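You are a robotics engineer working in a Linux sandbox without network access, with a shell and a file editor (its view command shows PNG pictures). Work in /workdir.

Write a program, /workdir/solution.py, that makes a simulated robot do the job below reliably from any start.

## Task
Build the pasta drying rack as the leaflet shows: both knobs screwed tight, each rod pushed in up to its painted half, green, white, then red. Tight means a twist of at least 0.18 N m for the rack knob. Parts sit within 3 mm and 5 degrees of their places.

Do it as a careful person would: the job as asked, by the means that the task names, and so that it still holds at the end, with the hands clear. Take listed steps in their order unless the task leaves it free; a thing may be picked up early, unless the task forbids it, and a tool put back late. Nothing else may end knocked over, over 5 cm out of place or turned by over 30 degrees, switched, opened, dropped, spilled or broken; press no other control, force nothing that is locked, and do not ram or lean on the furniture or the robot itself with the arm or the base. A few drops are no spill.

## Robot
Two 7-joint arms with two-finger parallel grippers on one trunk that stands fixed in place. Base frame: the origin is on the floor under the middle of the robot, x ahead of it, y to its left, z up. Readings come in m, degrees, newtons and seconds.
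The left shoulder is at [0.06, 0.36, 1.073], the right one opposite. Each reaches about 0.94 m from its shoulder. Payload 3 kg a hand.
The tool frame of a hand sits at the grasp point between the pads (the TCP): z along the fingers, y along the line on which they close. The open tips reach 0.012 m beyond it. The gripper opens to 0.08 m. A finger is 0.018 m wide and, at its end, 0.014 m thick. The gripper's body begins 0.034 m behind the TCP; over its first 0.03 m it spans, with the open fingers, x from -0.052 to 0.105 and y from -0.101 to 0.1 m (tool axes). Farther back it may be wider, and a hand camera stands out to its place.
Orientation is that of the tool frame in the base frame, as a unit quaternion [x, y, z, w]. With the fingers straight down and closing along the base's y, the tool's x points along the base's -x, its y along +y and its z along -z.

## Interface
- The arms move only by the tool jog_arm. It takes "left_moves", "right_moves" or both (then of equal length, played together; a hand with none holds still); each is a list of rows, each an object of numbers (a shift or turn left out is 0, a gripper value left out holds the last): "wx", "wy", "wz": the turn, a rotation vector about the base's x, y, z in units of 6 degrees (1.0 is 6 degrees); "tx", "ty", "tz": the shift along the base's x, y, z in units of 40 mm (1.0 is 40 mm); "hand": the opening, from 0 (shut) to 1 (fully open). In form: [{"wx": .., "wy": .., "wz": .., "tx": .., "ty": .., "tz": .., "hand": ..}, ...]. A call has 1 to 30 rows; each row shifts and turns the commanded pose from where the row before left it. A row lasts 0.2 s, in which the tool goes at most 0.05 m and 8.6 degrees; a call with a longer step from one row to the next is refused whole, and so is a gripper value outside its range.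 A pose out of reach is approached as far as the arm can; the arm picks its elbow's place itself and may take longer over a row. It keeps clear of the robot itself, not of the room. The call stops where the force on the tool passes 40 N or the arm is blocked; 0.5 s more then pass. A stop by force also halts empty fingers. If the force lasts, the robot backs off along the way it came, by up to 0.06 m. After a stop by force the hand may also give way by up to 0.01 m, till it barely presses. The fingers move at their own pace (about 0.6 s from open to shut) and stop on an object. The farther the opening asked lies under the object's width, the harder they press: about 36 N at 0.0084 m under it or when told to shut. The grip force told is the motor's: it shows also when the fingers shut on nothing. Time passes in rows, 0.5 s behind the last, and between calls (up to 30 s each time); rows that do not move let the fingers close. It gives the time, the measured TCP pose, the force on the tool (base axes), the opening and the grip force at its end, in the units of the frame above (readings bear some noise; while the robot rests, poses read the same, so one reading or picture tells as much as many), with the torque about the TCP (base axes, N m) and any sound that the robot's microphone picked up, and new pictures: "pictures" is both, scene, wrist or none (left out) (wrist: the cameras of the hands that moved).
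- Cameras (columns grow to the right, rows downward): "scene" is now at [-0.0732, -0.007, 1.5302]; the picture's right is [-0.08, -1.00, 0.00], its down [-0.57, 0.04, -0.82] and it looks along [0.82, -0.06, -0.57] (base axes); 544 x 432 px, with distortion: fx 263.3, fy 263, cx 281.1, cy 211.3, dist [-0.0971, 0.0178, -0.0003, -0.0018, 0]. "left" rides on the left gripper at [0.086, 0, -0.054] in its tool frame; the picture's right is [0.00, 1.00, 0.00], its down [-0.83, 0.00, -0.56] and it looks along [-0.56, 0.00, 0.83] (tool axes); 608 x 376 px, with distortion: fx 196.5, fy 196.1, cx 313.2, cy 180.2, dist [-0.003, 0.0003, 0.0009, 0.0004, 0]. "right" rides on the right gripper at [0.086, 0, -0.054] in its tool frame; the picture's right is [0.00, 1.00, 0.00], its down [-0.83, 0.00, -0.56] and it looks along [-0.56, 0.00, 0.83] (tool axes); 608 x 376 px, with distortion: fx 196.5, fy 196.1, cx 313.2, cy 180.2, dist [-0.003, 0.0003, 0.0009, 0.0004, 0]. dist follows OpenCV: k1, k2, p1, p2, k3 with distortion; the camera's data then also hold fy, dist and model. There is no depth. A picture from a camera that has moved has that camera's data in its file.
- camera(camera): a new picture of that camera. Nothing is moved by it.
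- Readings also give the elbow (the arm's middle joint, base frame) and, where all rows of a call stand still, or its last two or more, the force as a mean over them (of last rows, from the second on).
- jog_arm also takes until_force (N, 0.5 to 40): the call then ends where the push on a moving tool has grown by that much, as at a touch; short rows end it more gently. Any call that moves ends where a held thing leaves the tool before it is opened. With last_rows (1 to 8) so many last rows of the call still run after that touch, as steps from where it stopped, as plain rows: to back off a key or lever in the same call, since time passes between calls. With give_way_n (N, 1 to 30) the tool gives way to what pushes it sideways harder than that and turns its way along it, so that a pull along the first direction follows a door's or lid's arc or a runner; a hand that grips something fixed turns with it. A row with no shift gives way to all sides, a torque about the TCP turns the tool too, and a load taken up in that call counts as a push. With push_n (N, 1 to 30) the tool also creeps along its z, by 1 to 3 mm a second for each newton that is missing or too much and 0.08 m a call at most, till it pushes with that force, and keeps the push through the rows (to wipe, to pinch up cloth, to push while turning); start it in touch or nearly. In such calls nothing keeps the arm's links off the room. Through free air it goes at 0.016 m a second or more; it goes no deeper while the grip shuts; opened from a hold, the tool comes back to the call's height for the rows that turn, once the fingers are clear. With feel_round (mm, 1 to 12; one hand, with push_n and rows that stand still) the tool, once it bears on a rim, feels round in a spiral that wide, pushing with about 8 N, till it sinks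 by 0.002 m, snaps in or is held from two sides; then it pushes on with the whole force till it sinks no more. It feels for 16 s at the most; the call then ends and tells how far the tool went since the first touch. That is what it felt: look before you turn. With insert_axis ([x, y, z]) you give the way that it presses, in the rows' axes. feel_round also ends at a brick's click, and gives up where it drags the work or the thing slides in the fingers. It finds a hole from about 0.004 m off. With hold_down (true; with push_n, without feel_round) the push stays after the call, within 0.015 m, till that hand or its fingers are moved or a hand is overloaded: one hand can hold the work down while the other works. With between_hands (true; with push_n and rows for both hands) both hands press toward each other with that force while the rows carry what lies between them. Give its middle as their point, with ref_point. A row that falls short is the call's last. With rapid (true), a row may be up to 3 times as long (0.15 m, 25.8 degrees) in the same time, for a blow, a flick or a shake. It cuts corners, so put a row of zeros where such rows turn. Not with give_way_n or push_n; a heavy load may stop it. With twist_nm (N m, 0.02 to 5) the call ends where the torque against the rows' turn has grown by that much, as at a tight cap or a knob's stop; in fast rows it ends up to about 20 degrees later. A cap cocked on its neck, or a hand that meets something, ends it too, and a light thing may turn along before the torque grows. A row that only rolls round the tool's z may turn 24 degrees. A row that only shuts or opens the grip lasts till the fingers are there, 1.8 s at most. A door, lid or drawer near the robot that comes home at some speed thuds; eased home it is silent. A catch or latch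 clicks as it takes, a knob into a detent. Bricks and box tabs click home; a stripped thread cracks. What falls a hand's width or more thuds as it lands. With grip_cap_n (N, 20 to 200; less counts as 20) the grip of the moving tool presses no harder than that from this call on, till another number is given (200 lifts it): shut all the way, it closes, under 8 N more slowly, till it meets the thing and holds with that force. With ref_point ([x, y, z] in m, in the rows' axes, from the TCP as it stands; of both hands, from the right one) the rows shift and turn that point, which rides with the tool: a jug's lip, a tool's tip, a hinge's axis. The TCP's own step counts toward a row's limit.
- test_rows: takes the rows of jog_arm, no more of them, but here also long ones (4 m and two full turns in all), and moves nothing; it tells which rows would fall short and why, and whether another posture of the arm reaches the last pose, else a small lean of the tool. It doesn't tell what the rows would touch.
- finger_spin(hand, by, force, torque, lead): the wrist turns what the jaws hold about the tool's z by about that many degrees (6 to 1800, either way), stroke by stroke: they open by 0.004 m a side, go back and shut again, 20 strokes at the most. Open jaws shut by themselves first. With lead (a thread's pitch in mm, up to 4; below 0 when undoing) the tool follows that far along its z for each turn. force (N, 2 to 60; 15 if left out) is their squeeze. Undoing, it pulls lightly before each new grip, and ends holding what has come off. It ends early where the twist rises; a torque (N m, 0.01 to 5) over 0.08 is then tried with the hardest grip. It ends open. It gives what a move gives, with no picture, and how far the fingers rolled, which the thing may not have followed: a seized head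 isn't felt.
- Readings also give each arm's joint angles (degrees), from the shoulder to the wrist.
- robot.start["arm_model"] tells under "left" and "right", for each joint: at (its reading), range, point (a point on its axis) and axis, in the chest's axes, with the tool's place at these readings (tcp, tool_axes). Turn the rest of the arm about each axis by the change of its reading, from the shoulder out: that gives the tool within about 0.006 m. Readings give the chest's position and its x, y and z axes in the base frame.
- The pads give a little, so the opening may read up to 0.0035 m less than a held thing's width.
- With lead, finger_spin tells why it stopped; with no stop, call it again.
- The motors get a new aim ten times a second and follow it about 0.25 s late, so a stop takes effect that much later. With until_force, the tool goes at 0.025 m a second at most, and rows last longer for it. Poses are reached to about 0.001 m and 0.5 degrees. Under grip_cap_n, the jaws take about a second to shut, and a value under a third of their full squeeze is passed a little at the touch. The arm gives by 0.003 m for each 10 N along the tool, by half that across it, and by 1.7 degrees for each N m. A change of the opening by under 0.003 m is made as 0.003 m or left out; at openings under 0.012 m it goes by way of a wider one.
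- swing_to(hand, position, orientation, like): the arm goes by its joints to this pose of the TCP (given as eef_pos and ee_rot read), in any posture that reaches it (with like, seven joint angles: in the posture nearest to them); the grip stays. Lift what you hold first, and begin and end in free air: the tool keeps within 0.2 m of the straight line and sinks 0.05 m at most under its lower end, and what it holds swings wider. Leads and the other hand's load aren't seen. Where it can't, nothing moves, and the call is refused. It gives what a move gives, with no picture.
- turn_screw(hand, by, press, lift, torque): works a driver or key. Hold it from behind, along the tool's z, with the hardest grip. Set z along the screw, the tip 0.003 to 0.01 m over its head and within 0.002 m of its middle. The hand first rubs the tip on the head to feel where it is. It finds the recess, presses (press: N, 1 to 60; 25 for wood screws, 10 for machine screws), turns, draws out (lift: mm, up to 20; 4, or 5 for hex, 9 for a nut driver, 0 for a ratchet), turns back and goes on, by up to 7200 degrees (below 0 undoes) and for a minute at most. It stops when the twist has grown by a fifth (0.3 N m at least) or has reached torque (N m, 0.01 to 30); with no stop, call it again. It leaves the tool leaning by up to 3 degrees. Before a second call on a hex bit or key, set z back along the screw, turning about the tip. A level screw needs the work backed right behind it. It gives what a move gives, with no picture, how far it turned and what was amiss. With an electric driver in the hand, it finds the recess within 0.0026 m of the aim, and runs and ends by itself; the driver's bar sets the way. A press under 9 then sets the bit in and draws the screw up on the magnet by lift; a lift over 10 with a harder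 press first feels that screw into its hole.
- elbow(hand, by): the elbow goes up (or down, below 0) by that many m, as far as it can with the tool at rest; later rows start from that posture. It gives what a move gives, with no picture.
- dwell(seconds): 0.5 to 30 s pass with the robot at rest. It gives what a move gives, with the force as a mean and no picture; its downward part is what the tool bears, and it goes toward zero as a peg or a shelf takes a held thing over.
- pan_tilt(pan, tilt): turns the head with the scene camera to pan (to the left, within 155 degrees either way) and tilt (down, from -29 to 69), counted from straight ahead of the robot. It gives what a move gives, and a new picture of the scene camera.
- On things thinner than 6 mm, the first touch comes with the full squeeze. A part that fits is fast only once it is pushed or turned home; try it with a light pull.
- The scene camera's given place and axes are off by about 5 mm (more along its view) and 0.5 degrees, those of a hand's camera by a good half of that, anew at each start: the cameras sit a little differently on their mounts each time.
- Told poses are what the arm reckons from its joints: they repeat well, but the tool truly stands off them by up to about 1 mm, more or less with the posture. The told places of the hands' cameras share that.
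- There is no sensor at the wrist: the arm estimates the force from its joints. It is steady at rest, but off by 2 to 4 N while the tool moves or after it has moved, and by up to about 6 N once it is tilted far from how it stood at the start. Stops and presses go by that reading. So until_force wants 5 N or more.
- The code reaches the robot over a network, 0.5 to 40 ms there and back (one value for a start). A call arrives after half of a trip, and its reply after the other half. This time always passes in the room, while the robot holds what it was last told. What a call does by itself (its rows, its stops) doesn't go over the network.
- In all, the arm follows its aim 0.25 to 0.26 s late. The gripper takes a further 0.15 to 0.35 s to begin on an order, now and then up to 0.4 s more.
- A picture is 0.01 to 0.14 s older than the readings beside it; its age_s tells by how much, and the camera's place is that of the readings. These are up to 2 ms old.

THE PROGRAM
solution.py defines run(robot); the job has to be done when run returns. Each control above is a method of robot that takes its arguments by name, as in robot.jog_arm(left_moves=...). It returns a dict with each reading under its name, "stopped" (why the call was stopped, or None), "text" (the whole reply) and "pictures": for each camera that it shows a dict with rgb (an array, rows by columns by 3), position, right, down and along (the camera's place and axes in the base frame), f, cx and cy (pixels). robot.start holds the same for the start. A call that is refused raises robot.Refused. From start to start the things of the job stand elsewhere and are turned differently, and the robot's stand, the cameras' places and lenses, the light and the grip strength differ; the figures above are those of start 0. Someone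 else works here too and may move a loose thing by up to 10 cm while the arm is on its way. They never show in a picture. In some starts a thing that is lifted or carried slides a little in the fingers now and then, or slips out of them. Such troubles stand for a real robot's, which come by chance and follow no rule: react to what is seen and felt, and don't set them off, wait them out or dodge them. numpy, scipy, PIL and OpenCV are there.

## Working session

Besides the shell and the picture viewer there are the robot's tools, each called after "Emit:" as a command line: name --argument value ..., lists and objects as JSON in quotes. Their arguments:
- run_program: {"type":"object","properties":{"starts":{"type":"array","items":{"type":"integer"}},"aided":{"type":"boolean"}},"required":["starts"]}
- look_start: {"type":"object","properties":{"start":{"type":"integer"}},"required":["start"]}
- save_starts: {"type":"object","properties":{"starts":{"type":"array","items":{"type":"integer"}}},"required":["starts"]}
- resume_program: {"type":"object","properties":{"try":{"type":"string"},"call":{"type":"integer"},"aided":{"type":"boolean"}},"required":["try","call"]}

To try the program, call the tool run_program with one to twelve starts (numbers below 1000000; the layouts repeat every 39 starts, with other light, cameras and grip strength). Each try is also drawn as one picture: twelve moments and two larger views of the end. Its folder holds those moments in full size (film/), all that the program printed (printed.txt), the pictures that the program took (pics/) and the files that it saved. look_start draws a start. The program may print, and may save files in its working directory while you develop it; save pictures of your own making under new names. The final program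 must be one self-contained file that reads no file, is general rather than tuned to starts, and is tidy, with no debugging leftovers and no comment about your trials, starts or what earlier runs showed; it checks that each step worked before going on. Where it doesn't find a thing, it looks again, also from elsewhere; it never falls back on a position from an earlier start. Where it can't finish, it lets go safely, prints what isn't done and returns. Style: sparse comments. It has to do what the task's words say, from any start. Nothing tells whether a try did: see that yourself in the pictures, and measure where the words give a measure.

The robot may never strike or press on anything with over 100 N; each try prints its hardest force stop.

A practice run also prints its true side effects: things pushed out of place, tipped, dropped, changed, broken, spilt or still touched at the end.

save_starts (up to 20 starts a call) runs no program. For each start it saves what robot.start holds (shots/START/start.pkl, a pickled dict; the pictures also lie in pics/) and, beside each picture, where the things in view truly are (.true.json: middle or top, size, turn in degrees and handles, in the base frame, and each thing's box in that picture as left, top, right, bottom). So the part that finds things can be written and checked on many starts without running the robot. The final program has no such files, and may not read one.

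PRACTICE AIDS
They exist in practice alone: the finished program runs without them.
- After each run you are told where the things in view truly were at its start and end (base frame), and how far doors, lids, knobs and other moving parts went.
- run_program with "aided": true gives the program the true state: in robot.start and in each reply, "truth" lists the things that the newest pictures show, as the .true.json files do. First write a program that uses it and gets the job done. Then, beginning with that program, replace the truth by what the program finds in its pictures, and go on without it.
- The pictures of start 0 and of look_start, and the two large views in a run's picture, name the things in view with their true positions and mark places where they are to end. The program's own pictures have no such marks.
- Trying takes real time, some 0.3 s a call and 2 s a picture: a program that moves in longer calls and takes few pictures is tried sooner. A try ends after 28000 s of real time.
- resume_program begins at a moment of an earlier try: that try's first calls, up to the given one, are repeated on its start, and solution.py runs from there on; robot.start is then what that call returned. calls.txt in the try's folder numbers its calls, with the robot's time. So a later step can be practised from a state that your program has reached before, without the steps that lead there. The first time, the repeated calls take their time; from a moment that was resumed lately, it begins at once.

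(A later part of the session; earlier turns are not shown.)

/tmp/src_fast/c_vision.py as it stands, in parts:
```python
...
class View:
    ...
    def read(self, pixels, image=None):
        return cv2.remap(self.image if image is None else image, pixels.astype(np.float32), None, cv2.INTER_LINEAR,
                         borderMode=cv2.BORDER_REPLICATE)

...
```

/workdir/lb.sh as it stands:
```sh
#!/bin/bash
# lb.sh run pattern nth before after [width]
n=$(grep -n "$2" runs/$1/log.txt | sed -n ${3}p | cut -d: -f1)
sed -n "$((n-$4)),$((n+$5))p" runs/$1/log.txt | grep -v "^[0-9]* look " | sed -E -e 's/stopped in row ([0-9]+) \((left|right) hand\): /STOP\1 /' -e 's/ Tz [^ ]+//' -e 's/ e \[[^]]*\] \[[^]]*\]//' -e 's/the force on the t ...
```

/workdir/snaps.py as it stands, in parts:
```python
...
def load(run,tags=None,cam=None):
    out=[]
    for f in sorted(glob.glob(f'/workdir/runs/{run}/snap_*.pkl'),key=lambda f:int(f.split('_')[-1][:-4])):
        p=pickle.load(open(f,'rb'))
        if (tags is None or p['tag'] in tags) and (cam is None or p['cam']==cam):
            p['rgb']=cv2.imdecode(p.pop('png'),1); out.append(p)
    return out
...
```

Emit:
run_program --starts '[281,282,283,284,285,286,289,296,298,300,301,308]' --aided true

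```text
start 281: the program ran to its end; ended at 1065 s after 584 calls; force stops 0; side effects: none; picture: runs/031_start281/film.png
truly, at the start (base frame, m): rack post middle [0.739, 0.298, 0.89], turned -90.0 degrees; rack post middle [0.811, 0.298, 0.89], turned -90.0 degrees; rack rail middle [0.682, 0.033, 0.797], turned -90.0 degrees; green drying rod middle [0.735, -0.216, 0.79], turned -90.0 degrees; green drying rod middle [0.735, -0.358, 0.79], turned -90.0 degrees; white drying rod middle [0.735, -0.18, 0.79], turned -90.0 degrees; white drying rod middle [0.735, -0.288, 0.79], turned -90.0 degrees; white drying rod middle [0.735, -0.396, 0.79], turned -90.0 degrees; red drying rod middle [0.735, -0.252, 0.79], turned -90.0 degrees; red drying rod middle [0.735, -0.324, 0.79], turned -90.0 degrees; rack knob middle [0.66, 0.378, 0.807], turned -90.0 degrees; rack knob middle [0.66, 0.298, 0.807], turned -90.0 degrees; rod board middle [0.735, -0.287, 0.774], turned -90.0 degrees; post board middle [0.735, 0.353, 0.783], turned -90.0 degrees; rail board middle [0.682, 0.033, 0.771], turned -90.0 degrees
truly, at the end (base frame, m): rack post middle [0.819, -0.106, 0.881], turned -92.0 degrees; rack post middle [0.822, 0.174, 0.881], turned -92.0 degrees; rack rail middle [0.82, 0.034, 0.973], turned -90.0 degrees; green drying rod middle [0.82, 0.139, 0.973], turned -89.0 degrees; green drying rod middle [0.82, 0.104, 0.973], turned -90.0 degrees; white drying rod middle [0.82, 0.069, 0.973], turned -90.0 degrees; white drying rod middle [0.82, 0.034, 0.973], turned -90.0 degrees; white drying rod middle [0.82, 0.0, 0.973], turned -90.0 degrees; red drying rod middle [0.819, -0.035, 0.973], turned -90.0 degrees; red drying rod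 middle [0.819, -0.07, 0.973], turned -90.0 degrees; rack knob middle [0.819, -0.106, 1.001], turned -52.0 degrees; rack knob middle [0.822, 0.174, 1.001], turned -72.0 degrees; post board middle [0.735, 0.353, 0.783], turned -90.0 degrees
Trouble: a part slipped out of the fingers
The rack is built.

start 282: the program ran to its end; ended at 967 s after 558 calls; force stops 0; side effects: none; picture: runs/031_start282/film.png
truly, at the start (base frame, m): rack post middle [0.78, 0.344, 0.89], turned -89.0 degrees; rack post middle [0.852, 0.346, 0.89], turned -89.0 degrees; rack rail middle [0.732, 0.083, 0.797], turned -90.0 degrees; green drying rod middle [0.769, -0.158, 0.79], turned -88.0 degrees; green drying rod middle [0.773, -0.3, 0.79], turned -88.0 degrees; white drying rod middle [0.768, -0.122, 0.79], turned -88.0 degrees; white drying rod middle [0.771, -0.23, 0.79], turned -88.0 degrees; white drying rod middle [0.774, -0.338, 0.79], turned -88.0 degrees; red drying rod middle [0.77, -0.194, 0.79], turned -88.0 degrees; red drying rod middle [0.772, -0.266, 0.79], turned -88.0 degrees; rack knob middle [0.699, 0.422, 0.807], turned -89.0 degrees; rack knob middle [0.701, 0.342, 0.807], turned -89.0 degrees; rod board middle [0.771, -0.229, 0.774], turned -88.0 degrees
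truly, at the end (base frame, m): rack post middle [0.842, -0.055, 0.882], turned -90.0 degrees; rack post middle [0.838, 0.224, 0.882], turned -90.0 degrees; rack rail middle [0.84, 0.084, 0.973], turned -89.0 degrees; green drying rod middle [0.838, 0.189, 0.973], turned -85.0 degrees; green drying rod middle [0.839, 0.154, 0.973], turned -88.0 degrees; white drying rod middle [0.839, 0.119, 0.973], turned -88.0 degrees; white drying rod middle [0.839, 0.084, 0.973], turned -89.0 degrees; white drying rod middle [0.84, 0.049, 0.973], turned -90.0 degrees; red drying rod middle [0.841, 0.015, 0.973], turned -89.0 degrees; red drying rod middle [0.841, -0.021, 0.973], turned -89.0 degrees; rack knob middle [0.842, -0.055, 1.001], turned -49.0 degrees; rack knob middle [0.838, 0.224, 1.001], turned -64.0 degrees
The rack is built.

start 283: the program ran to its end; ended at 955 s after 559 calls; force stops 0; side effects: none; picture: runs/031_start283/film.png
truly, at the start (base frame, m): rack post middle [0.739, 0.398, 0.89], turned -90.0 degrees; rack post middle [0.811, 0.398, 0.89], turned -90.0 degrees; rack rail middle [0.682, 0.133, 0.797], turned -90.0 degrees; green drying rod middle [0.735, -0.116, 0.79], turned -90.0 degrees; green drying rod middle [0.735, -0.258, 0.79], turned -90.0 degrees; white drying rod middle [0.735, -0.08, 0.79], turned -90.0 degrees; white drying rod middle [0.735, -0.188, 0.79], turned -90.0 degrees; white drying rod middle [0.735, -0.296, 0.79], turned -90.0 degrees; red drying rod middle [0.735, -0.152, 0.79], turned -90.0 degrees; red drying rod middle [0.735, -0.224, 0.79], turned -90.0 degrees; rack knob middle [0.66, 0.478, 0.807], turned -90.0 degrees; rack knob middle [0.66, 0.398, 0.807], turned -90.0 degrees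; rod board middle [0.735, -0.187, 0.774], turned -90.0 degrees; rail board middle [0.682, 0.133, 0.771], turned -90.0 degrees; pasta rack base middle [0.82, 0.133, 0.779], turned -90.0 degrees
truly, at the end (base frame, m): rack post middle [0.819, -0.007, 0.881], turned -91.0 degrees; rack post middle [0.82, 0.273, 0.881], turned -91.0 degrees; rack rail middle [0.819, 0.134, 0.973], turned -90.0 degrees; green drying rod middle [0.819, 0.239, 0.973], turned -90.0 degrees; green drying rod middle [0.819, 0.204, 0.973], turned -90.0 degrees; white drying rod middle [0.818, 0.169, 0.973], turned -91.0 degrees; white drying rod middle [0.819, 0.134, 0.973], turned -89.0 degrees; white drying rod middle [0.818, 0.099, 0.973], turned -90.0 degrees; red drying rod middle [0.818, 0.064, 0.973], turned -90.0 degrees; red drying rod middle [0.818, 0.029, 0.973], turned -90.0 degrees; rack knob middle [0.819, -0.007, 1.001], turned -71.0 degrees; rack knob middle [0.82, 0.273, 1.001], turned -86.0 degrees; post board middle [0.735, 0.453, 0.783], turned -90.0 degrees
The rack is built.

start 284: the program ran to its end; ended at 952 s after 540 calls; force stops 0; side effects: none; picture: runs/031_start284/film.png
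truly, at the start (base frame, m): rack post middle [0.739, 0.298, 0.89], turned -90.0 degrees; rack post middle [0.811, 0.298, 0.89], turned -90.0 degrees; rack rail middle [0.682, 0.033, 0.797], turned -90.0 degrees; green drying rod middle [0.7, -0.208, 0.79], turned -88.0 degrees; green drying rod middle [0.704, -0.349, 0.79], turned -88.0 degrees; white drying rod middle [0.699, -0.172, 0.79], turned -88.0 degrees; white drying rod middle [0.702, -0.28, 0.79], turned -88.0 degrees; white drying rod middle [0.705, -0.388, 0.79], turned -88.0 degrees; red drying rod middle [0.701, -0.244, 0.79], turned -88.0 degrees; red drying rod middle [0.703, -0.316, 0.79], turned -88.0 degrees; rack knob middle [0.66, 0.378, 0.807], turned -90.0 degrees; rack knob middle [0.66, 0.298, 0.807], turned -90.0 degrees; rod board middle [0.702, -0.278, 0.774], turned -88.0 degrees; rail board middle [0.682, 0.033, 0.771], turned -90.0 degrees; post board middle [0.735, 0.353, 0.783], turned -90.0 degrees
truly, at the end (base frame, m): rack post middle [0.818, -0.106, 0.881], turned -92.0 degrees; rack post middle [0.823, 0.174, 0.881], turned -92.0 degrees; rack rail middle [0.82, 0.035, 0.973], turned -91.0 degrees; green drying rod middle [0.821, 0.139, 0.973], turned -89.0 degrees; green drying rod middle [0.821, 0.104, 0.973], turned -91.0 degrees; white drying rod middle [0.821, 0.069, 0.973], turned -90.0 degrees; white drying rod middle [0.82, 0.034, 0.973], turned -90.0 degrees; white drying rod middle [0.819, -0.001, 0.973], turned -90.0 degrees; red drying rod middle [0.819, -0.036, 0.973], turned -90.0 degrees; red drying rod middle [0.819, -0.071, 0.973], turned -90.0 degrees; rack knob middle [0.818, -0.106, 1.001], turned -55.0 degrees; rack knob middle [0.823, 0.174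, 1.001], turned -72.0 degrees; post board middle [0.735, 0.353, 0.783], turned -90.0 degrees
The rack is built.

start 285: the program ran to its end; ended at 892 s after 519 calls; force stops 0; side effects: none; picture: runs/031_start285/film.png
truly, at the start (base frame, m): rack post middle [0.739, 0.348, 0.89], turned -90.0 degrees; rack post middle [0.811, 0.348, 0.89], turned -90.0 degrees; rack rail middle [0.682, 0.083, 0.797], turned -90.0 degrees; green drying rod middle [0.72, -0.162, 0.79], turned -91.0 degrees; green drying rod middle [0.717, -0.303, 0.79], turned -91.0 degrees; white drying rod middle [0.72, -0.126, 0.79], turned -91.0 degrees; white drying rod middle [0.718, -0.234, 0.79], turned -91.0 degrees; white drying rod middle [0.716, -0.342, 0.79], turned -91.0 degrees; red drying rod middle [0.719, -0.198, 0.79], turned -91.0 degrees; red drying rod middle [0.717, -0.27, 0.79], turned -91.0 degrees; rack knob middle [0.66, 0.428, 0.807], turned -90.0 degrees; rack knob middle [0.66, 0.348, 0.807], turned -90.0 degrees; rod board middle [0.718, -0.233, 0.774], turned -91.0 degrees; post board middle [0.735, 0.403, 0.783], turned -90.0 degrees; rail board middle [0.682, 0.083, 0.771], turned -90.0 degrees; pasta rack base middle [0.82, 0.083, 0.779], turned -90.0 degrees
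truly, at the end (base frame, m): rack post middle [0.82, -0.057, 0.881], turned -91.0 degrees; rack post middle [0.82, 0.223, 0.881], turned -91.0 degrees; rack rail middle [0.82, 0.084, 0.973], turned -90.0 degrees; green drying rod middle [0.82, 0.188, 0.973], turned -89.0 degrees; green drying rod middle [0.82, 0.153, 0.973], turned -89.0 degrees; white drying rod middle [0.82, 0.118, 0.973], turned -89.0 degrees; white drying rod middle [0.82, 0.083, 0.973], turned -90.0 degrees; white drying rod middle [0.819, 0.048, 0.973], turned -90.0 degrees; red drying rod middle [0.819, 0.014, 0.973], turned -90.0 degrees; red drying rod middle [0.819, -0.022, 0.973], turned -90.0 degrees; rack knob middle [0.82, -0.057, 1.001], turned -55.0 degrees; rack knob middle [0.82, 0.223, 1.001], turned -96.0 degrees; post board middle [0.735, 0.403, 0.783], turned -90.0 degrees
The rack is built.

start 286: the program ran to its end; ended at 964 s after 567 calls; force stops 0; side effects: none; picture: runs/031_start286/film.png
truly, at the start (base frame, m): rack post middle [0.724, 0.445, 0.89], turned -88.0 degrees; rack post middle [0.796, 0.446, 0.89], turned -88.0 degrees; rack rail middle [0.682, 0.183, 0.797], turned -90.0 degrees; green drying rod middle [0.735, -0.066, 0.79], turned -90.0 degrees; green drying rod middle [0.735, -0.208, 0.79], turned -90.0 degrees; white drying rod middle [0.735, -0.03, 0.79], turned -90.0 degrees; white drying rod middle [0.735, -0.138, 0.79], turned -90.0 degrees; white drying rod middle [0.735, -0.246, 0.79], turned -90.0 degrees; red drying rod middle [0.735, -0.102, 0.79], turned -90.0 degrees; red drying rod middle [0.735, -0.174, 0.79], turned -90.0 degrees; rack knob middle [0.643, 0.522, 0.807], turned -88.0 degrees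; rack knob middle [0.645, 0.442, 0.807], turned -88.0 degrees; rod board middle [0.735, -0.137, 0.774], turned -90.0 degrees; rail board middle [0.682, 0.183, 0.771], turned -90.0 degrees
truly, at the end (base frame, m): rack post middle [0.819, 0.044, 0.881], turned -92.0 degrees; rack post middle [0.823, 0.324, 0.881], turned -92.0 degrees; rack rail middle [0.821, 0.183, 0.973], turned -91.0 degrees; green drying rod middle [0.821, 0.289, 0.973], turned -90.0 degrees; green drying rod middle [0.821, 0.253, 0.973], turned -89.0 degrees; white drying rod middle [0.82, 0.218, 0.973], turned -87.0 degrees; white drying rod middle [0.82, 0.183, 0.973], turned -89.0 degrees; white drying rod middle [0.82, 0.148, 0.973], turned -90.0 degrees; red drying rod middle [0.82, 0.114, 0.973], turned -90.0 degrees; red drying rod middle [0.819, 0.079, 0.973], turned -90.0 degrees; rack knob middle [0.819, 0.044, 1.001], turned -74.0 degrees; rack knob middle [0.823, 0.324, 1.001], turned -82.0 degrees; post board middle [0.718, 0.499, 0.783], turned -88.0 degrees
Trouble: a part slipped out of the fingers
The rack is built.

start 289: the program ran to its end; ended at 1001 s after 596 calls; force stops 0; side effects: none; picture: runs/031_start289/film.png
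truly, at the start (base frame, m): rack post middle [0.789, 0.448, 0.89], turned -90.0 degrees; rack post middle [0.861, 0.448, 0.89], turned -90.0 degrees; rack rail middle [0.732, 0.183, 0.797], turned -90.0 degrees; green drying rod middle [0.767, -0.061, 0.79], turned -92.0 degrees; green drying rod middle [0.762, -0.202, 0.79], turned -92.0 degrees; white drying rod middle [0.768, -0.025, 0.79], turned -92.0 degrees; white drying rod middle [0.764, -0.133, 0.79], turned -92.0 degrees; white drying rod middle [0.761, -0.241, 0.79], turned -92.0 degrees; red drying rod middle [0.765, -0.097, 0.79], turned -92.0 degrees; red drying rod middle [0.763, -0.169, 0.79], turned -92.0 degrees; rack knob middle [0.71, 0.528, 0.807], turned -90.0 degrees; rack knob middle [0.71, 0.448, 0.807], turned -90.0 degrees; rail board middle [0.732, 0.183, 0.771], turned -90.0 degrees; rod board middle [0.764, -0.131, 0.774], turned -92.0 degrees
truly, at the end (base frame, m): rack post middle [0.849, 0.044, 0.881], turned -91.0 degrees; rack post middle [0.851, 0.323, 0.881], turned -92.0 degrees; rack rail middle [0.85, 0.184, 0.973], turned -90.0 degrees; green drying rod middle [0.849, 0.289, 0.973], turned -90.0 degrees; green drying rod middle [0.85, 0.254, 0.973], turned -92.0 degrees; white drying rod middle [0.849, 0.219, 0.973], turned -90.0 degrees; white drying rod middle [0.85, 0.184, 0.973], turned -87.0 degrees; white drying rod middle [0.85, 0.149, 0.973], turned -89.0 degrees; red drying rod middle [0.85, 0.114, 0.973], turned -89.0 degrees; red drying rod middle [0.85, 0.079, 0.973], turned -90.0 degrees; rack knob middle [0.849, 0.044, 1.001], turned -60.0 degrees; rack knob middle [0.851, 0.323, 1.001], turned -64.0 degrees; post board middle [0.785, 0.503, 0.783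], turned -90.0 degrees
The rack is built.

start 296: the program ran to its end; ended at 959 s after 564 calls; force stops 0; side effects: none; picture: runs/031_start296/film.png
truly, at the start (base frame, m): rack post middle [0.789, 0.398, 0.89], turned -90.0 degrees; rack post middle [0.861, 0.398, 0.89], turned -90.0 degrees; rack rail middle [0.732, 0.133, 0.797], turned -90.0 degrees; green drying rod middle [0.785, -0.116, 0.79], turned -90.0 degrees; green drying rod middle [0.785, -0.258, 0.79], turned -90.0 degrees; white drying rod middle [0.785, -0.08, 0.79], turned -90.0 degrees; white drying rod middle [0.785, -0.188, 0.79], turned -90.0 degrees; white drying rod middle [0.785, -0.296, 0.79], turned -90.0 degrees; red drying rod middle [0.785, -0.152, 0.79], turned -90.0 degrees; red drying rod middle [0.785, -0.224, 0.79], turned -90.0 degrees; rack knob middle [0.71, 0.478, 0.807], turned -90.0 degrees; rack knob middle [0.71, 0.398, 0.807], turned -90.0 degrees; rail board middle [0.732, 0.133, 0.771], turned -90.0 degrees; rod board middle [0.785, -0.187, 0.774], turned -90.0 degrees
truly, at the end (base frame, m): rack post middle [0.846, -0.007, 0.881], turned -91.0 degrees; rack post middle [0.845, 0.273, 0.881], turned -91.0 degrees; rack rail middle [0.845, 0.134, 0.973], turned -90.0 degrees; green drying rod middle [0.844, 0.238, 0.973], turned -89.0 degrees; green drying rod middle [0.844, 0.203, 0.973], turned -88.0 degrees; white drying rod middle [0.844, 0.168, 0.973], turned -87.0 degrees; white drying rod middle [0.844, 0.133, 0.973], turned -88.0 degrees; white drying rod middle [0.845, 0.098, 0.973], turned -88.0 degrees; red drying rod middle [0.845, 0.063, 0.973], turned -89.0 degrees; red drying rod middle [0.845, 0.028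, 0.973], turned -89.0 degrees; rack knob middle [0.846, -0.007, 1.001], turned -74.0 degrees; rack knob middle [0.845, 0.273, 1.001], turned -71.0 degrees; post board middle [0.785, 0.453, 0.783], turned -90.0 degrees
The rack is built.

start 298: the program ran to its end; ended at 952 s after 569 calls; force stops 0; side effects: none; picture: runs/031_start298/film.png
truly, at the start (base frame, m): rack post middle [0.789, 0.398, 0.89], turned -90.0 degrees; rack post middle [0.861, 0.398, 0.89], turned -90.0 degrees; rack rail middle [0.732, 0.133, 0.797], turned -90.0 degrees; green drying rod middle [0.785, -0.116, 0.79], turned -90.0 degrees; green drying rod middle [0.785, -0.258, 0.79], turned -90.0 degrees; white drying rod middle [0.785, -0.08, 0.79], turned -90.0 degrees; white drying rod middle [0.785, -0.188, 0.79], turned -90.0 degrees; white drying rod middle [0.785, -0.296, 0.79], turned -90.0 degrees; red drying rod middle [0.785, -0.152, 0.79], turned -90.0 degrees; red drying rod middle [0.785, -0.224, 0.79], turned -90.0 degrees; rack knob middle [0.71, 0.478, 0.807], turned -90.0 degrees; rack knob middle [0.71, 0.398, 0.807], turned -90.0 degrees; rail board middle [0.732, 0.133, 0.771], turned -90.0 degrees; rod board middle [0.785, -0.187, 0.774], turned -90.0 degrees; post board middle [0.785, 0.453, 0.783], turned -90.0 degrees; pasta rack base middle [0.87, 0.133, 0.779], turned -90.0 degrees
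truly, at the end (base frame, m): rack post middle [0.846, -0.007, 0.881], turned -91.0 degrees; rack post middle [0.845, 0.273, 0.881], turned -91.0 degrees; rack rail middle [0.845, 0.133, 0.973], turned -90.0 degrees; green drying rod middle [0.844, 0.238, 0.973], turned -89.0 degrees; green drying rod middle [0.845, 0.202, 0.973], turned -89.0 degrees; white drying rod middle [0.845, 0.167, 0.973], turned -87.0 degrees; white drying rod middle [0.845, 0.133, 0.973], turned -90.0 degrees; white drying rod middle [0.845, 0.098, 0.973], turned -89.0 degrees; red drying rod middle [0.845, 0.063, 0.973], turned -90.0 degrees; red drying rod middle [0.845, 0.028, 0.973], turned -89.0 degrees; rack knob middle [0.846, -0.007, 1.001], turned -57.0 degrees; rack knob middle [0.845, 0.273, 1.001], turned -65.0 degrees; post board middle [0.785, 0.453, 0.783], turned -90.0 degrees
The rack is built.

start 300: the program ran to its end; ended at 1102 s after 648 calls; force stops 0; side effects: none; picture: runs/031_start300/film.png
truly, at the start (base frame, m): rack post middle [0.789, 0.398, 0.89], turned -90.0 degrees; rack post middle [0.861, 0.398, 0.89], turned -90.0 degrees; rack rail middle [0.732, 0.133, 0.797], turned -90.0 degrees; green drying rod middle [0.785, -0.116, 0.79], turned -90.0 degrees; green drying rod middle [0.785, -0.258, 0.79], turned -90.0 degrees; white drying rod middle [0.785, -0.08, 0.79], turned -90.0 degrees; white drying rod middle [0.785, -0.188, 0.79], turned -90.0 degrees; white drying rod middle [0.785, -0.296, 0.79], turned -90.0 degrees; red drying rod middle [0.785, -0.152, 0.79], turned -90.0 degrees; red drying rod middle [0.785, -0.224, 0.79], turned -90.0 degrees; rack knob middle [0.71, 0.478, 0.807], turned -90.0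 degrees; rack knob middle [0.71, 0.398, 0.807], turned -90.0 degrees; rail board middle [0.732, 0.133, 0.771], turned -90.0 degrees; rod board middle [0.785, -0.187, 0.774], turned -90.0 degrees; pasta rack base middle [0.87, 0.133, 0.779], turned -90.0 degrees; post board middle [0.785, 0.453, 0.783], turned -90.0 degrees
truly, at the end (base frame, m): rack post middle [0.847, -0.005, 0.881], turned -91.0 degrees; rack post middle [0.847, 0.275, 0.881], turned -91.0 degrees; rack rail middle [0.846, 0.135, 0.973], turned -90.0 degrees; green drying rod middle [0.846, 0.24, 0.973], turned -90.0 degrees; green drying rod middle [0.846, 0.204, 0.973], turned -89.0 degrees; white drying rod middle [0.846, 0.17, 0.973], turned -89.0 degrees; white drying rod middle [0.846, 0.135, 0.973], turned -90.0 degrees; white drying rod middle [0.846, 0.1, 0.973], turned -89.0 degrees; red drying rod middle [0.846, 0.065, 0.973], turned -90.0 degrees; red drying rod middle [0.846, 0.03, 0.973], turned -89.0 degrees; rack knob middle [0.847, -0.005, 1.001], turned -62.0 degrees; rack knob middle [0.847, 0.275, 1.001], turned -79.0 degrees; post board middle [0.785, 0.453, 0.783], turned -90.0 degrees
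Trouble: a part slipped out of the fingers
Trouble: a part slipped out of the fingers
The rack is built.

start 301: the program ran to its end; ended at 1395 s after 717 calls; force stops 0; side effects: none; picture: runs/031_start301/film.png
truly, at the start (base frame, m): rack post middle [0.789, 0.448, 0.89], turned -90.0 degrees; rack post middle [0.861, 0.448, 0.89], turned -90.0 degrees; rack rail middle [0.732, 0.183, 0.797], turned -90.0 degrees; green drying rod middle [0.794, -0.056, 0.79], turned -89.0 degrees; green drying rod middle [0.796, -0.198, 0.79], turned -90.0 degrees; white drying rod middle [0.794, -0.02, 0.79], turned -89.0 degrees; white drying rod middle [0.795, -0.128, 0.79], turned -89.0 degrees; white drying rod middle [0.796, -0.236, 0.79], turned -89.0 degrees; red drying rod middle [0.795, -0.092, 0.79], turned -89.0 degrees; red drying rod middle [0.795, -0.164, 0.79], turned -89.0 degrees; rack knob middle [0.71, 0.528, 0.807], turned -90.0 degrees; rack knob middle [0.71, 0.448, 0.807], turned -90.0 degrees; rail board middle [0.732, 0.183, 0.771], turned -90.0 degrees; rod board middle [0.795, -0.127, 0.774], turned -89.0 degrees
truly, at the end (base frame, m): rack post middle [0.842, 0.048, 0.881], turned -97.0 degrees; rack post middle [0.87, 0.326, 0.881], turned -97.0 degrees; rack rail middle [0.856, 0.187, 0.973], turned -96.0 degrees; green drying rod middle [0.866, 0.292, 0.973], turned -95.0 degrees; green drying rod middle [0.863, 0.257, 0.973], turned -96.0 degrees; white drying rod middle [0.859, 0.222, 0.973], turned -95.0 degrees; white drying rod middle [0.856, 0.187, 0.973], turned -95.0 degrees; white drying rod middle [0.853, 0.153, 0.973], turned -95.0 degrees; red drying rod middle [0.849, 0.118, 0.973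], turned -96.0 degrees; red drying rod middle [0.846, 0.083, 0.973], turned -95.0 degrees; rack knob middle [0.842, 0.048, 1.001], turned 174.0 degrees; rack knob middle [0.87, 0.326, 1.001], turned -67.0 degrees; post board middle [0.785, 0.503, 0.783], turned -90.0 degrees
Trouble: a part slipped out of the fingers
The rack is built.

start 308: the program ran to its end; ended at 1065 s after 625 calls; force stops 0; side effects: none; picture: runs/031_start308/film.png
truly, at the start (base frame, m): rack post middle [0.798, 0.295, 0.89], turned -90.0 degrees; rack post middle [0.87, 0.294, 0.89], turned -90.0 degrees; rack rail middle [0.732, 0.033, 0.797], turned -90.0 degrees; green drying rod middle [0.785, -0.216, 0.79], turned -90.0 degrees; green drying rod middle [0.785, -0.358, 0.79], turned -90.0 degrees; white drying rod middle [0.785, -0.18, 0.79], turned -90.0 degrees; white drying rod middle [0.785, -0.288, 0.79], turned -90.0 degrees; white drying rod middle [0.785, -0.396, 0.79], turned -90.0 degrees; red drying rod middle [0.785, -0.252, 0.79], turned -90.0 degrees; red drying rod middle [0.785, -0.324, 0.79], turned -90.0 degrees; rack knob middle [0.72, 0.375, 0.807], turned -90.0 degrees; rack knob middle [0.719, 0.295, 0.807], turned -90.0 degrees; rail board middle [0.732, 0.033, 0.771], turned -90.0 degrees; rod board middle [0.785, -0.287, 0.774], turned -90.0 degrees; pasta rack base middle [0.87, 0.033, 0.779], turned -90.0 degrees; post board middle [0.794, 0.35, 0.783], turned -90.0 degrees
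truly, at the end (base frame, m): rack post middle [0.833, -0.107, 0.881], turned -90.0 degrees; rack post middle [0.828, 0.173, 0.881], turned -90.0 degrees; rack rail middle [0.83, 0.034, 0.973], turned -89.0 degrees; green drying rod middle [0.827, 0.139, 0.973], turned -88.0 degrees; green drying rod middle [0.828, 0.104, 0.973], turned -89.0 degrees; white drying rod middle [0.829, 0.068, 0.973], turned -88.0 degrees; white drying rod middle [0.829, 0.034, 0.973], turned -88.0 degrees; white drying rod middle [0.83, -0.001, 0.973], turned -89.0 degrees; red drying rod middle [0.831, -0.036, 0.973], turned -89.0 degrees; red drying rod middle [0.832, -0.071, 0.973], turned -89.0 degrees; rack knob middle [0.833, -0.107, 1.001], turned -51.0 degrees; rack knob middle [0.828, 0.173, 1.001], turned -73.0 degrees
Trouble: the rack or a board is not to be seen
Trouble: the left arm fell short
The rack is built.
```

```bash
cd /workdir; for s in 281 286 300 301 308; do echo "== $s"; grep -B1 -E "FAILED|CRASH" runs/031_start$s/log.txt | sed -E 's/ q \[[^]]*\]//; s/ e \[[^]]*\] \[[^]]*\]//' | cut -c1-150; done; cat k5.py | head -30
```

```text
== 281
79 t111 l <lambda>/set_rail [682.1 50.5 855.5] F [-0 0 -1] Tz 0.24 o0.0 stopped in row 5 (left hand): the held thing left the tool; the commanded pose
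FAILED a part slipped out of the fingers
== 286
104 t146 l set_knob/start_knob [643.6 521.5 852.3] F [1 1 -1] Tz -0.08 o20.8 stopped in row 5 (left hand): the held thing left the tool; the commanded
FAILED a part slipped out of the fingers
== 300
41 t61 l <lambda>/set_post [788.3 398.6 1059.2] F [1 -0 1] Tz -0.15 o0.0 stopped in row 6 (left hand): the held thing left the tool; the commanded pos
FAILED a part slipped out of the fingers
--
113 t160 l <lambda>/set_rail [731.9 150.5 854.6] F [1 0 1] Tz -0.09 o0.0 stopped in row 5 (left hand): the held thing left the tool; the commanded pos
FAILED a part slipped out of the fingers
== 301
118 t179 l set_knob/start_knob [752.1 280.9 1049.8] F [-1 -0 1] Tz 0.09 o10.8 heard: thud | stopped in row 6 (left hand): the held thing left the tool
FAILED a part slipped out of the fingers
== 308
      fit 0.2s 0.21 base d8.2 err[6.3 -73.2] 0.5
FAILED the rack or a board is not to be seen
--
143 t207 l set_knob/start_knob [834.2 -106.0 1032.8] F [-2 1 -1] Tz -0.09 o30.8 left hand out of reach, approached as far as the arm can: row 1 (row 1
FAILED the left arm fell short
--
147 t213 l <lambda> [831.8 -105.9 1049.0] F [-3 3 -2] Tz -0.03 o30.8 left hand out of reach, approached as far as the arm can: row 2 (row 2: the arm i
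FAILED the left arm fell short
import sys,glob,re,numpy as np
for d in sorted(glob.glob(f'runs/{sys.argv[1]}_start*')):
    L=open(d+'/log.txt').read().split('\n'); free=[];shut=[];B=[];o=[]; prev=99; seen=False; F=[]
    for l in L:
        m=re.match(r'\d+ t\d+ ([lr]) \S*stroke .*Tz (\S+) o(\S+) q \[(.*)\]',l)
        if m:
            op=float(m.group(3))
            if op<40 and prev<40: last=float(m.group(2)); q=m.group(4); h=m.group(1); O=op; free.append(last) if not seen else 0
            elif op<40: shut.append(float(m.group(2)))
            prev=op
        if l.startswith('KNOB'):
            seen=True
            if l.split()[3]=='0.65': B.append(last)
        if 'look' in l and 'knob_gap' in l and B:
            print(d[14:],h,'n',len(free),'free %.2f+-%.2f shut %.2f B'%(np.mean(free),np.std(free),np.mean(shut)),B,'=> %.2f'%(np.mean(free)-np.mean(B)),'o',O,'q',q); free=[];shut=[];B=[];seen=False
```

```bash
cd /workdir && ./lb.sh 031_start308 "FAILED the rack or" 1 22 8 175; echo ....; ./lb.sh 031_start308 "FAILED the left arm fell" 1 12 22 200
```

```text
 fit 0.1s 0.99 base d4.2 err[-0.7 1.3] 0.7
 fit 0.0s 1.00 rail d1.3 err[-1.1 0.8 0.6] 0.6
 fit 0.1s 0.98 pboard d0.3 err[-0.6 0.4] -0.4
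110 t160 l set_knob/start_knob [698.8 395.4 992.0] F [-4 3 2] o55.9 q [15 19 -28 112 62 56 -111] 
111 t161 l start_knob/pick [718.8 376.5 862.3] F [-4 2 1] o55.9 q [13 35 -23 107 76 51 -122] 
 fit 0.0s 0.60 knob d3.0 err[0.9 2.9 0.5]
114 t165 l start_knob/pick [720.0 377.8 812.5] F [-4 0 1] o55.9 q [11 41 -21 105 80 49 -126] 
115 t166 l start_knob/pick [720.4 377.8 812.4] F [-5 1 -0] o30.8 q [11 41 -21 105 80 49 -126] 
116 t168 l set_knob/start_knob [721.0 378.0 851.8] F [-4 3 0] o30.8 q [12 36 -22 107 76 50 -122] 
117 t169 l set_knob/start_knob [721.1 377.5 1052.7] F [-4 1 -2] o30.8 q [16 17 -28 107 57 58 -102] 
118 t173 l set_knob/start_knob [773.6 -103.8 1048.8] F [-3 1 -1] o30.8 q [58 48 -34 73 40 28 -19] 
119 t175 r set_knob/start_knob [739.7 -308.3 1078.6] F [1 1 -2] o79.9 q [-4 16 2 104 47 51 -91] 
120 t176 l start_knob/line_up [833.9 -103.3 1028.3] F [-3 2 -1] o30.8 q [51 68 -46 43 32 41 16] 
 fit 0.2s 0.48 base d4.2 err[2.0 1.6] 0.2
 fit 0.2s 0.48 base d4.4 err[2.0 1.7] 0.1
 fit 0.2s 0.42 base d9.9 err[3.6 -31.8] 2.4
 fit 0.2s 0.48 base d6.0 err[2.1 1.6] 0.2
 fit 0.2s 0.21 base d8.2 err[6.3 -73.2] 0.5
FAILED the rack or a board is not to be seen
125 t181 r <lambda> [739.8 -309.0 1078.2] F [-2 2 -2] o79.9 q [-4 16 2 104 47 51 -91] 
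126 t182 r <lambda> [727.0 -331.6 1108.8] F [-2 4 -2] o79.9 q [-6 12 1 104 46 55 -91] 
127 t184 r <lambda> [479.6 -500.6 1099.7] F [-1 1 -1] o79.9 q [-26 -20 7 135 3 64 -21] 
128 t186 l <lambda> [832.6 -103.2 1098.4] F [-3 -0 0] o30.8 q [44 70 -45 25 30 54 19] 
129 t190 l <lambda> [480.4 498.2 1101.3] F [-3 2 1] o30.8 q [53 -44 -59 132 -37 77 12] 
130 t193 l <lambda> [480.5 500.3 1100.0] F [-4 1 0] o30.8 q [-5 -20 -12 135 -5 64 -14] 
131 t196 l set_knob/start_knob [772.0 -107.4 1049.2] F [-4 1 1] o30.8 q [28 42 6 75 -12 24 9] 
132 t199 r set_knob/start_knob [739.0 -308.9 1078.0] F [-1 1 -1] o79.9 q [-12 16 10 104 44 50 -90] 
....
 fit 0.2s 0.77 base d5.3 err[2.7 2.3] 0.1
 fit 0.0s 1.00 knob d4.3 err[0.4 1.5 0.5] tilt3
 fit 0.3s 0.96 base d2.5 err[0.7 1.8] 0.2; knob d0.3 err[0.3 1.6 0.6] tilt3
138 t203 l start_knob/line_up [833.8 -106.2 1032.0] F [-2 0 0] o30.8 q [34 70 -6 25 -10 51 26] 
 fit 0.2s 0.83 base d2.1 err[2.5 2.1] 0.3
 fit 0.0s 1.00 knob d0.4 err[-0.6 0.7 0.2]
 fit 0.3s 0.98 base d2.4 err[1.1 1.5] 0.1; knob d0.2 err[-0.8 0.7 0.2]
143 t207 l set_knob/start_knob [834.2 -106.0 1032.8] F [-2 1 -1] o30.8 q [34 70 -6 25 -10 51 26] left hand out of reach, approached as far as the arm can: row 1 (row 1: the arm is stretched; short by 
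FAILED the left arm fell short
144 t208 r <lambda> [738.9 -308.7 1078.1] F [0 3 -1] o79.9 q [-12 16 10 104 44 50 -90] 
145 t209 r <lambda> [726.7 -331.6 1108.3] F [-1 2 -2] o79.9 q [-14 12 9 104 44 54 -90] 
146 t212 r <lambda> [480.6 -499.9 1099.8] F [-0 1 -1] o79.9 q [-34 -20 14 135 5 65 -23] 
147 t213 l <lambda> [831.8 -105.9 1049.0] F [-3 3 -2] o30.8 q [34 71 -6 22 -10 54 26] left hand out of reach, approached as far as the arm can: row 2 (row 2: the arm is stretched; short by 0.018 m and
FAILED the left arm fell short
148 t218 l <lambda> [481.2 501.2 1101.4] F [-2 0 -2] o30.8 q [13 -22 -29 134 -12 66 -9] 
151 t222 l <lambda>/lay_down [719.9 375.9 1071.4] F [-4 4 -1] o30.8 q [26 17 -39 105 54 60 -97] 
152 t231 l <lambda>/lay_down [720.1 375.2 859.7] F [-3 1 1] o30.8 q [18 37 -28 107 74 50 -118] 
 fit 0.1s 0.67 pboard d3.4 err[1.0 2.4] -0.1
 fit 0.0s 1.00 knob d1.3 err[-0.3 2.4 0.1] tilt1
155 t234 l <lambda>/lay_down [720.3 375.5 856.0] F [-5 1 -1] o30.8 q [19 37 -28 107 74 50 -118] 
156 t236 l <lambda>/lay_down [720.4 375.2 815.8] F [-5 4 -0] o30.8 q [18 42 -27 105 78 49 -121] STOP11 force
157 t238 l <lambda>/lay_down [708.9 395.2 848.0] F [-6 2 -2] o38.9 q [18 37 -29 108 74 50 -121] 
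158 t242 l <lambda>/lay_down [480.5 498.4 1100.2] F [-3 1 -1] o38.9 q [7 -21 -23 135 -9 65 -11] 
159 t245 l seek/look_down [637.2 435.5 1080.2] F [-2 2 -0] o38.9 q [14 6 -22 110 2 65 -44] 
162 t249 l seek/look_down [638.7 319.7 1079.7] F [-3 2 -0] o38.9 q [22 6 -18 111 2 64 38] 
 fit 0.2s 0.88 base d1.4 [830 33 761] 1.2
 fit 0.1s 0.98 pboard d3.5 err[0.8 -0.3] -0.5
 fit 0.3s 0.61 dboard d3.8 [786 -292 760] -0.1
```

```bash
cd /workdir && cat > q2.py <<'E'
# lowest fit shares by context
import sys,glob,re,collections,numpy as np
S=collections.defaultdict(list)
for d in sorted(glob.glob(f'runs/{sys.argv[1]}_start*')):
    ctx=None;k=0;step=''
    for l in open(d+'/log.txt'):
        m=re.match(r'(\d+) look (\w+) (\S+)',l)
        if m: ctx=m.group(3); k=0; n=m.group(1); continue
        m=re.match(r'\d+ t\d+ [lr] (\S+)',l)
        if m:
            for w in('post','rail','knob','rod'):
                if w in m.group(1): step=w
        m=re.match(r'\s+fit \S+ (\S+) (\w+)',l)
        if m:
            name=m.group(2); name='rod' if name in('green','white','red') else name
            if k==0 or (name!=last): S[step,ctx,name,k==0].append((float(m.group(1)),d[-3:]+':'+n))
            k+=1; last=name
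for key,v in sorted(S.items()):
    v.sort()
    if len(v)>5 and 'face' not in key[1] or key[3] and len(v)>5: print(*key[:3],len(v),'med %.2f'%v[len(v)//2][0],' '.join('%.2f@%s'%x for x in v[:4]))
E
python3 q2.py 031
```

```text
 <lambda>/draw_base_near base 7 med 0.80 0.71@300:25 0.72@298:25 0.75@296:25 0.80@301:25
 <lambda>/survey base 12 med 0.93 0.91@282:18 0.91@308:18 0.92@281:18 0.92@300:18
 <lambda>/survey base 12 med 0.97 0.73@289:6 0.91@286:6 0.95@296:6 0.97@282:6
 <lambda>/survey dboard 12 med 0.87 0.56@296:6 0.77@284:6 0.78@282:6 0.80@285:6
 <lambda>/survey dboard 12 med 0.95 0.92@289:18 0.94@281:18 0.94@285:18 0.94@286:18
 <lambda>/survey pboard 12 med 0.95 0.68@286:6 0.75@289:6 0.77@283:6 0.87@282:6
 <lambda>/survey rboard 12 med 0.95 0.62@289:6 0.77@286:6 0.89@296:6 0.93@282:6
 draw_base_near/overview base 19 med 0.98 0.93@298:34 0.95@301:34 0.96@284:22 0.96@286:22
 draw_base_near/overview pboard 12 med 0.98 0.96@283:22 0.96@285:22 0.97@281:22 0.97@282:34
knob line_up/gauge base 27 med 0.95 0.89@301:240 0.90@282:124 0.91@289:124 0.91@300:168
knob line_up/gauge base 28 med 0.91 0.48@308:124 0.61@308:182 0.77@308:137 0.81@284:112
knob line_up/gauge knob 27 med 0.96 0.83@296:124 0.86@300:168 0.88@300:313 0.91@296:222
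knob seek/look_down pboard 8 med 0.99 0.96@301:177 0.98@301:222 0.98@301:222 0.98@308:164
knob set_knob/knob_gap base 48 med 0.96 0.83@282:233 0.85@282:301 0.88@286:227 0.90@282:132
knob set_knob/knob_gap knob 48 med 1.00 0.80@308:190 0.82@285:182 0.86@285:209 0.89@301:452
knob start_knob/overview base 15 med 0.99 0.81@300:298 0.83@296:207 0.90@298:222 0.97@301:225
knob start_knob/overview pboard 15 med 1.00 0.99@286:119 0.99@286:230 0.99@301:225 0.99@308:167
knob start_knob/pick knob 27 med 0.81 0.55@308:171 0.58@281:138 0.60@284:101 0.60@308:113
post <lambda>/set_post post 24 med 0.94 0.92@286:31 0.93@283:31 0.93@285:56 0.93@289:43
post confirm/overview base 24 med 0.98 0.89@301:84 0.94@284:47 0.94@301:59 0.95@284:72
post confirm/overview pboard 12 med 0.99 0.97@300:81 0.98@282:59 0.98@286:47 0.98@308:59
post confirm/overview post 24 med 1.00 0.60@301:84 0.90@282:84 0.91@286:72 0.92@298:84
post confirm/overview rboard 12 med 0.99 0.99@281:72 0.99@283:72 0.99@285:72 0.99@286:72
post line_up/gauge base 24 med 0.97 0.94@282:76 0.95@284:64 0.95@296:51 0.95@298:76
post line_up/gauge base 24 med 0.95 0.88@282:76 0.90@308:76 0.91@284:64 0.92@285:64
post line_up/gauge post 24 med 0.99 0.97@283:64 0.97@308:76 0.98@282:76 0.98@286:64
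post set_post/pick post 25 med 0.97 0.90@289:38 0.94@281:51 0.94@300:85 0.95@296:38
rail <lambda>/set_rail rail 11 med 1.00 0.99@298:93 1.00@282:93 1.00@283:81 1.00@284:81
rail confirm/overview base 12 med 0.98 0.63@300:153 0.68@298:109 0.71@296:109 0.93@284:97
rail confirm/overview pboard 12 med 1.00 0.98@308:109 0.99@282:109 0.99@289:109 0.99@296:109
rail confirm/overview rail 12 med 0.99 0.97@296:109 0.98@282:109 0.99@281:134 0.99@284:97
rail line_up/gauge base 12 med 0.98 0.93@282:100 0.96@296:100 0.96@298:100 0.97@300:144
rail line_up/gauge base 12 med 0.98 0.89@282:100 0.94@298:100 0.96@296:100 0.97@300:144
rail line_up/gauge rail 12 med 0.98 0.96@286:88 0.96@289:100 0.97@281:125 0.97@285:88
rail set_rail/pick rail 13 med 1.00 0.98@300:132 0.99@283:76 1.00@281:76 1.00@282:88
rod enter_rod/has_entered base 84 med 0.93 0.58@300:449 0.63@300:482 0.64@289:453 0.67@296:387
rod fetch_rod/pick rod 84 med 0.98 0.54@285:467 0.55@282:506 0.56@296:513 0.56@300:598
rod has_entered/gauge base 84 med 0.90 0.76@300:486 0.78@300:453 0.79@296:391 0.80@300:585
rod has_entered/gauge base 84 med 0.88 0.72@300:585 0.76@289:566 0.77@300:453 0.78@282:493
rod has_entered/gauge rod 84 med 0.83 0.44@296:467 0.52@308:528 0.58@282:394 0.65@308:457
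rod line_up/gauge base 96 med 0.90 0.77@300:479 0.81@300:512 0.81@300:545 0.81@300:578
rod line_up/gauge base 96 med 0.87 0.75@300:578 0.76@282:486 0.78@282:519 0.78@300:479
rod line_up/gauge rod 96 med 0.89 0.53@296:460 0.56@308:521 0.60@300:545 0.60@308:450
rod set_rod/face_rod base 168 med 0.92 0.75@296:540 0.76@298:568 0.78@296:474 0.78@298:380
rod set_rod/fetch_rod dboard 84 med 0.94 0.86@298:449 0.87@281:459 0.87@300:395 0.87@301:593
rod set_rod/fetch_rod rod 84 med 0.95 0.65@281:467 0.72@286:455 0.77@281:401 0.77@285:406
```

```bash
cd /workdir && grep -n " base d" runs/031_start301/log.txt | sed -E 's/;.*//; s/ +fit [0-9.]+s//' | awk '{printf "%s | ", $0} NR%5==0{print ""}' | head -9; echo; python3 - <<'E'
import pickle,glob
prev=None
for f in sorted(glob.glob('/workdir/runs/031_start301/snap_*.pkl'),key=lambda f:int(f.split('_')[-1][:-4])):
    p=pickle.load(open(f,'rb')); T=p['truth'] or []
    b=[(t['centre'][:2],t['yaw']) for t in T if t['name']=='rack rail' and t['centre'][2]>.9]; k=[(t['centre'][2],t['yaw']) for t in T if t['name']=='rack knob' and t['centre'][2]>.99 and t['centre'][1]<.1]
    cur=(b,k)
    if b and cur!=prev and k: print(p['n'],p['tag'],b,k); prev=cur
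E
```

```text
7: 0.97 base d1.8 err[-1.2 0.2] 0.1 | 20: 0.92 base d1.1 err[-0.2 -0.2] 0.1 | 24: 0.99 base d0.8 err[-0.9 -0.2] 0.2 | 27: 0.80 base d1.8 err[0.5 -0.6] 0.1 | 36: 0.95 base d4.7 err[-0.8 1.1] 0.0 | 
53: 0.99 base d0.9 err[-1.0 0.4] -0.0 | 55: 0.99 base d0.5 err[-0.9 0.4] -0.1 | 63: 0.94 base d0.7 err[-1.2 0.5] -0.2 | 81: 0.96 base d1.9 err[0.6 -0.1] -0.2 | 83: 0.97 base d1.4 err[-0.1 0.8] -0.1 | 
91: 0.89 base d1.2 err[-0.8 0.9] 0.1 | 108: 1.00 base d2.1 err[-0.5 -0.6] -0.2 | 110: 0.98 base d0.4 err[-0.7 -0.6] -0.3 | 119: 0.98 base d2.0 err[0.1 0.8] -0.1 | 142: 0.96 base d1.1 err[-0.3 0.0] -0.1 | 
186: 0.89 base d1.5 [850 183 760] 1.0 | 229: 0.93 base d1.4 [849 183 760] 0.8 | 237: 0.97 base d1.3 err[-0.6 0.1] 0.1 | 252: 0.86 base d0.6 err[-0.0 0.4] 0.1 | 254: 0.89 base d1.1 err[-0.7 0.0] 0.0 | 
262: 0.96 base d1.1 err[-0.3 0.8] -0.1 | 367: 0.95 base d18.8 err[0.8 0.3] 0.2 | 371: 0.97 base d1.7 err[0.6 -0.3] -0.2 | 386: 0.91 base d1.5 err[1.5 -0.0] -0.0 | 388: 0.96 base d1.4 err[0.7 0.0] -0.1 | 
396: 0.94 base d2.1 err[1.1 -0.7] -0.6 | 471: 0.97 base d11.0 err[0.9 0.0] 0.4 | 490: 0.94 base d1.0 err[1.0 -0.3] 0.6 | 492: 0.95 base d1.3 err[0.6 -0.0] 0.4 | 495: 0.91 base d2.6 err[-1.2 0.1] 0.6 | 
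498: 0.94 base d1.1 err[1.2 -0.4] 0.5 | 500: 0.94 base d1.0 err[0.6 -0.0] 0.5 | 507: 0.96 base d0.6 err[-0.2 -0.1] 0.4 | 538: 0.96 base d1.2 err[0.5 -0.3] 0.5 | 540: 0.97 base d1.7 err[-0.1 0.3] 0.3 | 
543: 0.92 base d1.1 err[-0.8 0.1] 0.3 | 546: 0.94 base d1.4 err[0.3 -0.2] 0.5 | 548: 0.96 base d1.2 err[-0.3 0.3] 0.4 | 555: 0.96 base d0.6 err[0.2 0.3] 0.5 | 586: 0.94 base d0.6 err[0.5 -0.1] 0.4 | 
588: 0.94 base d1.6 err[-0.7 0.6] 0.4 | 591: 0.93 base d0.4 err[-0.8 0.4] 0.4 | 594: 0.95 base d1.4 err[0.3 -0.3] 0.4 | 596: 0.95 base d1.3 err[-0.5 0.1] 0.3 | 603: 0.97 base d0.4 err[-0.2 0.2] 0.3 | 

238 line_up/gauge [([0.85, 0.182], -89.0)] [(1.024, -168.0)]
248 set_knob/knob_gap [([0.85, 0.182], -89.0)] [(1.009, 152.0)]
352 set_knob/knob_gap [([0.857, 0.182], -93.0)] [(1.001, 176.0)]
452 set_knob/knob_gap [([0.856, 0.187], -95.0)] [(1.001, 174.0)]
485 set_rod/face_rod [([0.857, 0.187], -96.0)] [(1.001, 174.0)]
507 enter_rod/has_entered [([0.856, 0.187], -96.0)] [(1.001, 174.0)]
```

```bash
cd /workdir && cat > q3.py <<'E'
# final knob strokes: twist readings, stops; true overshoot and rack turn
import sys,glob,re,pickle,numpy as np
for d in sorted(glob.glob(f'runs/{sys.argv[1]}_start*')):
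    L=open(d+'/log.txt').read().split('\n'); S=[]; prev=99; gaps=[]
    for l in L:
        m=re.match(r'\d+ t\d+ ([lr]) \S*stroke .*Tz (\S+) o(\S+) q',l)
        if m:
            op=float(m.group(3))
            if op<40 and prev<40: S.append((float(m.group(2)),'asked' in l)); h=m.group(1)
            prev=op
        m=re.match(r'(\d+) look \w+ set_knob/knob_gap',l)
        if m:
            T=pickle.load(open(f'{d}/snap_{int(m.group(1)):03d}.pkl','rb'))['truth'] or []
            st=([t['yaw'] for t in T if t['name']=='rack rail'],sorted((t['centre'][1],t['yaw']) for t in T if t['name']=='rack knob' and t['centre'][2]>.99))
            if S and st[0] and first[0]:
                y,a=first[1][-1]; b=min(st[1],key=lambda k:abs(k[0]-y))[1]; r=st[0][0]-first[0][0]
                print(d[-3:],h,len(S),'over %3.0f rack %2.0f'%((a+40+r-b+180)%360-180,r),'free %.2f'%np.median([s[0] for s in S]),' '.join('%.2f%s'%(t,'*'*s) for t,s in S[-8:]))
            S=[]; first=st
E
python3 q3.py 031
```

```text
281 r 21 over  10 rack  0 free 0.03 0.05 0.29 0.22 0.21 0.22 0.24 0.23 0.35
281 l 22 over   6 rack  0 free 0.18 -0.04 0.27 0.17 0.27 0.11 0.18 0.21 0.23
282 r 23 over   6 rack  0 free 0.01 -0.09 0.14 0.17 0.35 0.22 0.25 0.34 0.24
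282 l 21 over   3 rack  0 free 0.14 -0.06 0.14 0.32 0.19 0.29 0.23 0.21 0.39
283 l 30 over   9 rack  0 free 0.11 0.13 0.52 0.66 0.59 0.48 0.41 0.54 0.58
283 l 16 over  12 rack  0 free 0.18 -0.06 0.35 0.65 0.55 0.66 0.65 0.56 0.56
284 r 21 over  14 rack  0 free 0.12 0.15 0.09 0.26 0.35 0.37 0.19 0.26 0.16
284 l 21 over   6 rack  0 free 0.20 0.10 0.45 0.29 0.34 0.34 0.24 0.43 0.21
285 r 19 over  15 rack  0 free 0.00 -0.01 0.14 -0.01 0.00 0.03 0.35 -0.10* -0.19*
285 l 16 over  13 rack  0 free 0.21 0.03 0.35 0.36 0.30 0.29 0.24 0.34 0.32
286 l 25 over  13 rack  0 free 0.07 -0.13 0.08 0.23 0.28 0.40 0.21 0.28 0.42
286 l 16 over  10 rack -1 free 0.14 0.05 0.25 0.51 0.47 0.47 0.34 0.40 0.39
289 l 33 over  14 rack -1 free 0.07 0.00 0.24 0.37* 0.55 0.49 0.42 0.49 0.45
289 l 21 over  10 rack  0 free 0.05 0.13 0.29 0.30 0.40 0.35 0.29 0.27 0.16
296 r 22 over  12 rack -1 free 0.06 0.01 -0.06 0.10 0.07 0.05 0.18 -0.03* 0.05*
296 l 21 over  14 rack  0 free -0.01 -0.14 0.34 0.22 0.16 0.18 0.10 0.23 0.16
298 r 27 over   4 rack -1 free 0.02 -0.07 0.18 0.32 0.36 0.40 0.21 0.45 0.46
298 l 21 over   5 rack  0 free -0.08 -0.01 0.16 0.17 0.14 0.26 0.08 0.22 0.08
300 l 38 over  12 rack -1 free -0.06 -0.06 -0.08 0.14 0.13 0.21 0.06 0.04 0.27
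300 l 22 over  21 rack  0 free -0.07 0.33 0.18 0.21 -0.16 0.03 0.05 -0.20* 0.24
301 l 33 over  12 rack -4 free 0.31 0.24 0.29 0.66 0.46 0.32 0.44 0.52 0.58
301 l 23 over  10 rack -2 free 0.23 0.09 0.52 0.64 0.50 0.59 0.39 0.46 0.25
308 r 23 over   8 rack  0 free 0.04 0.05 0.07 0.18 0.18 0.21 0.23 0.21 0.19
308 l 21 over   7 rack  0 free 0.06 0.01 0.22 0.26 0.16 0.10 0.17 0.10 0.17
```

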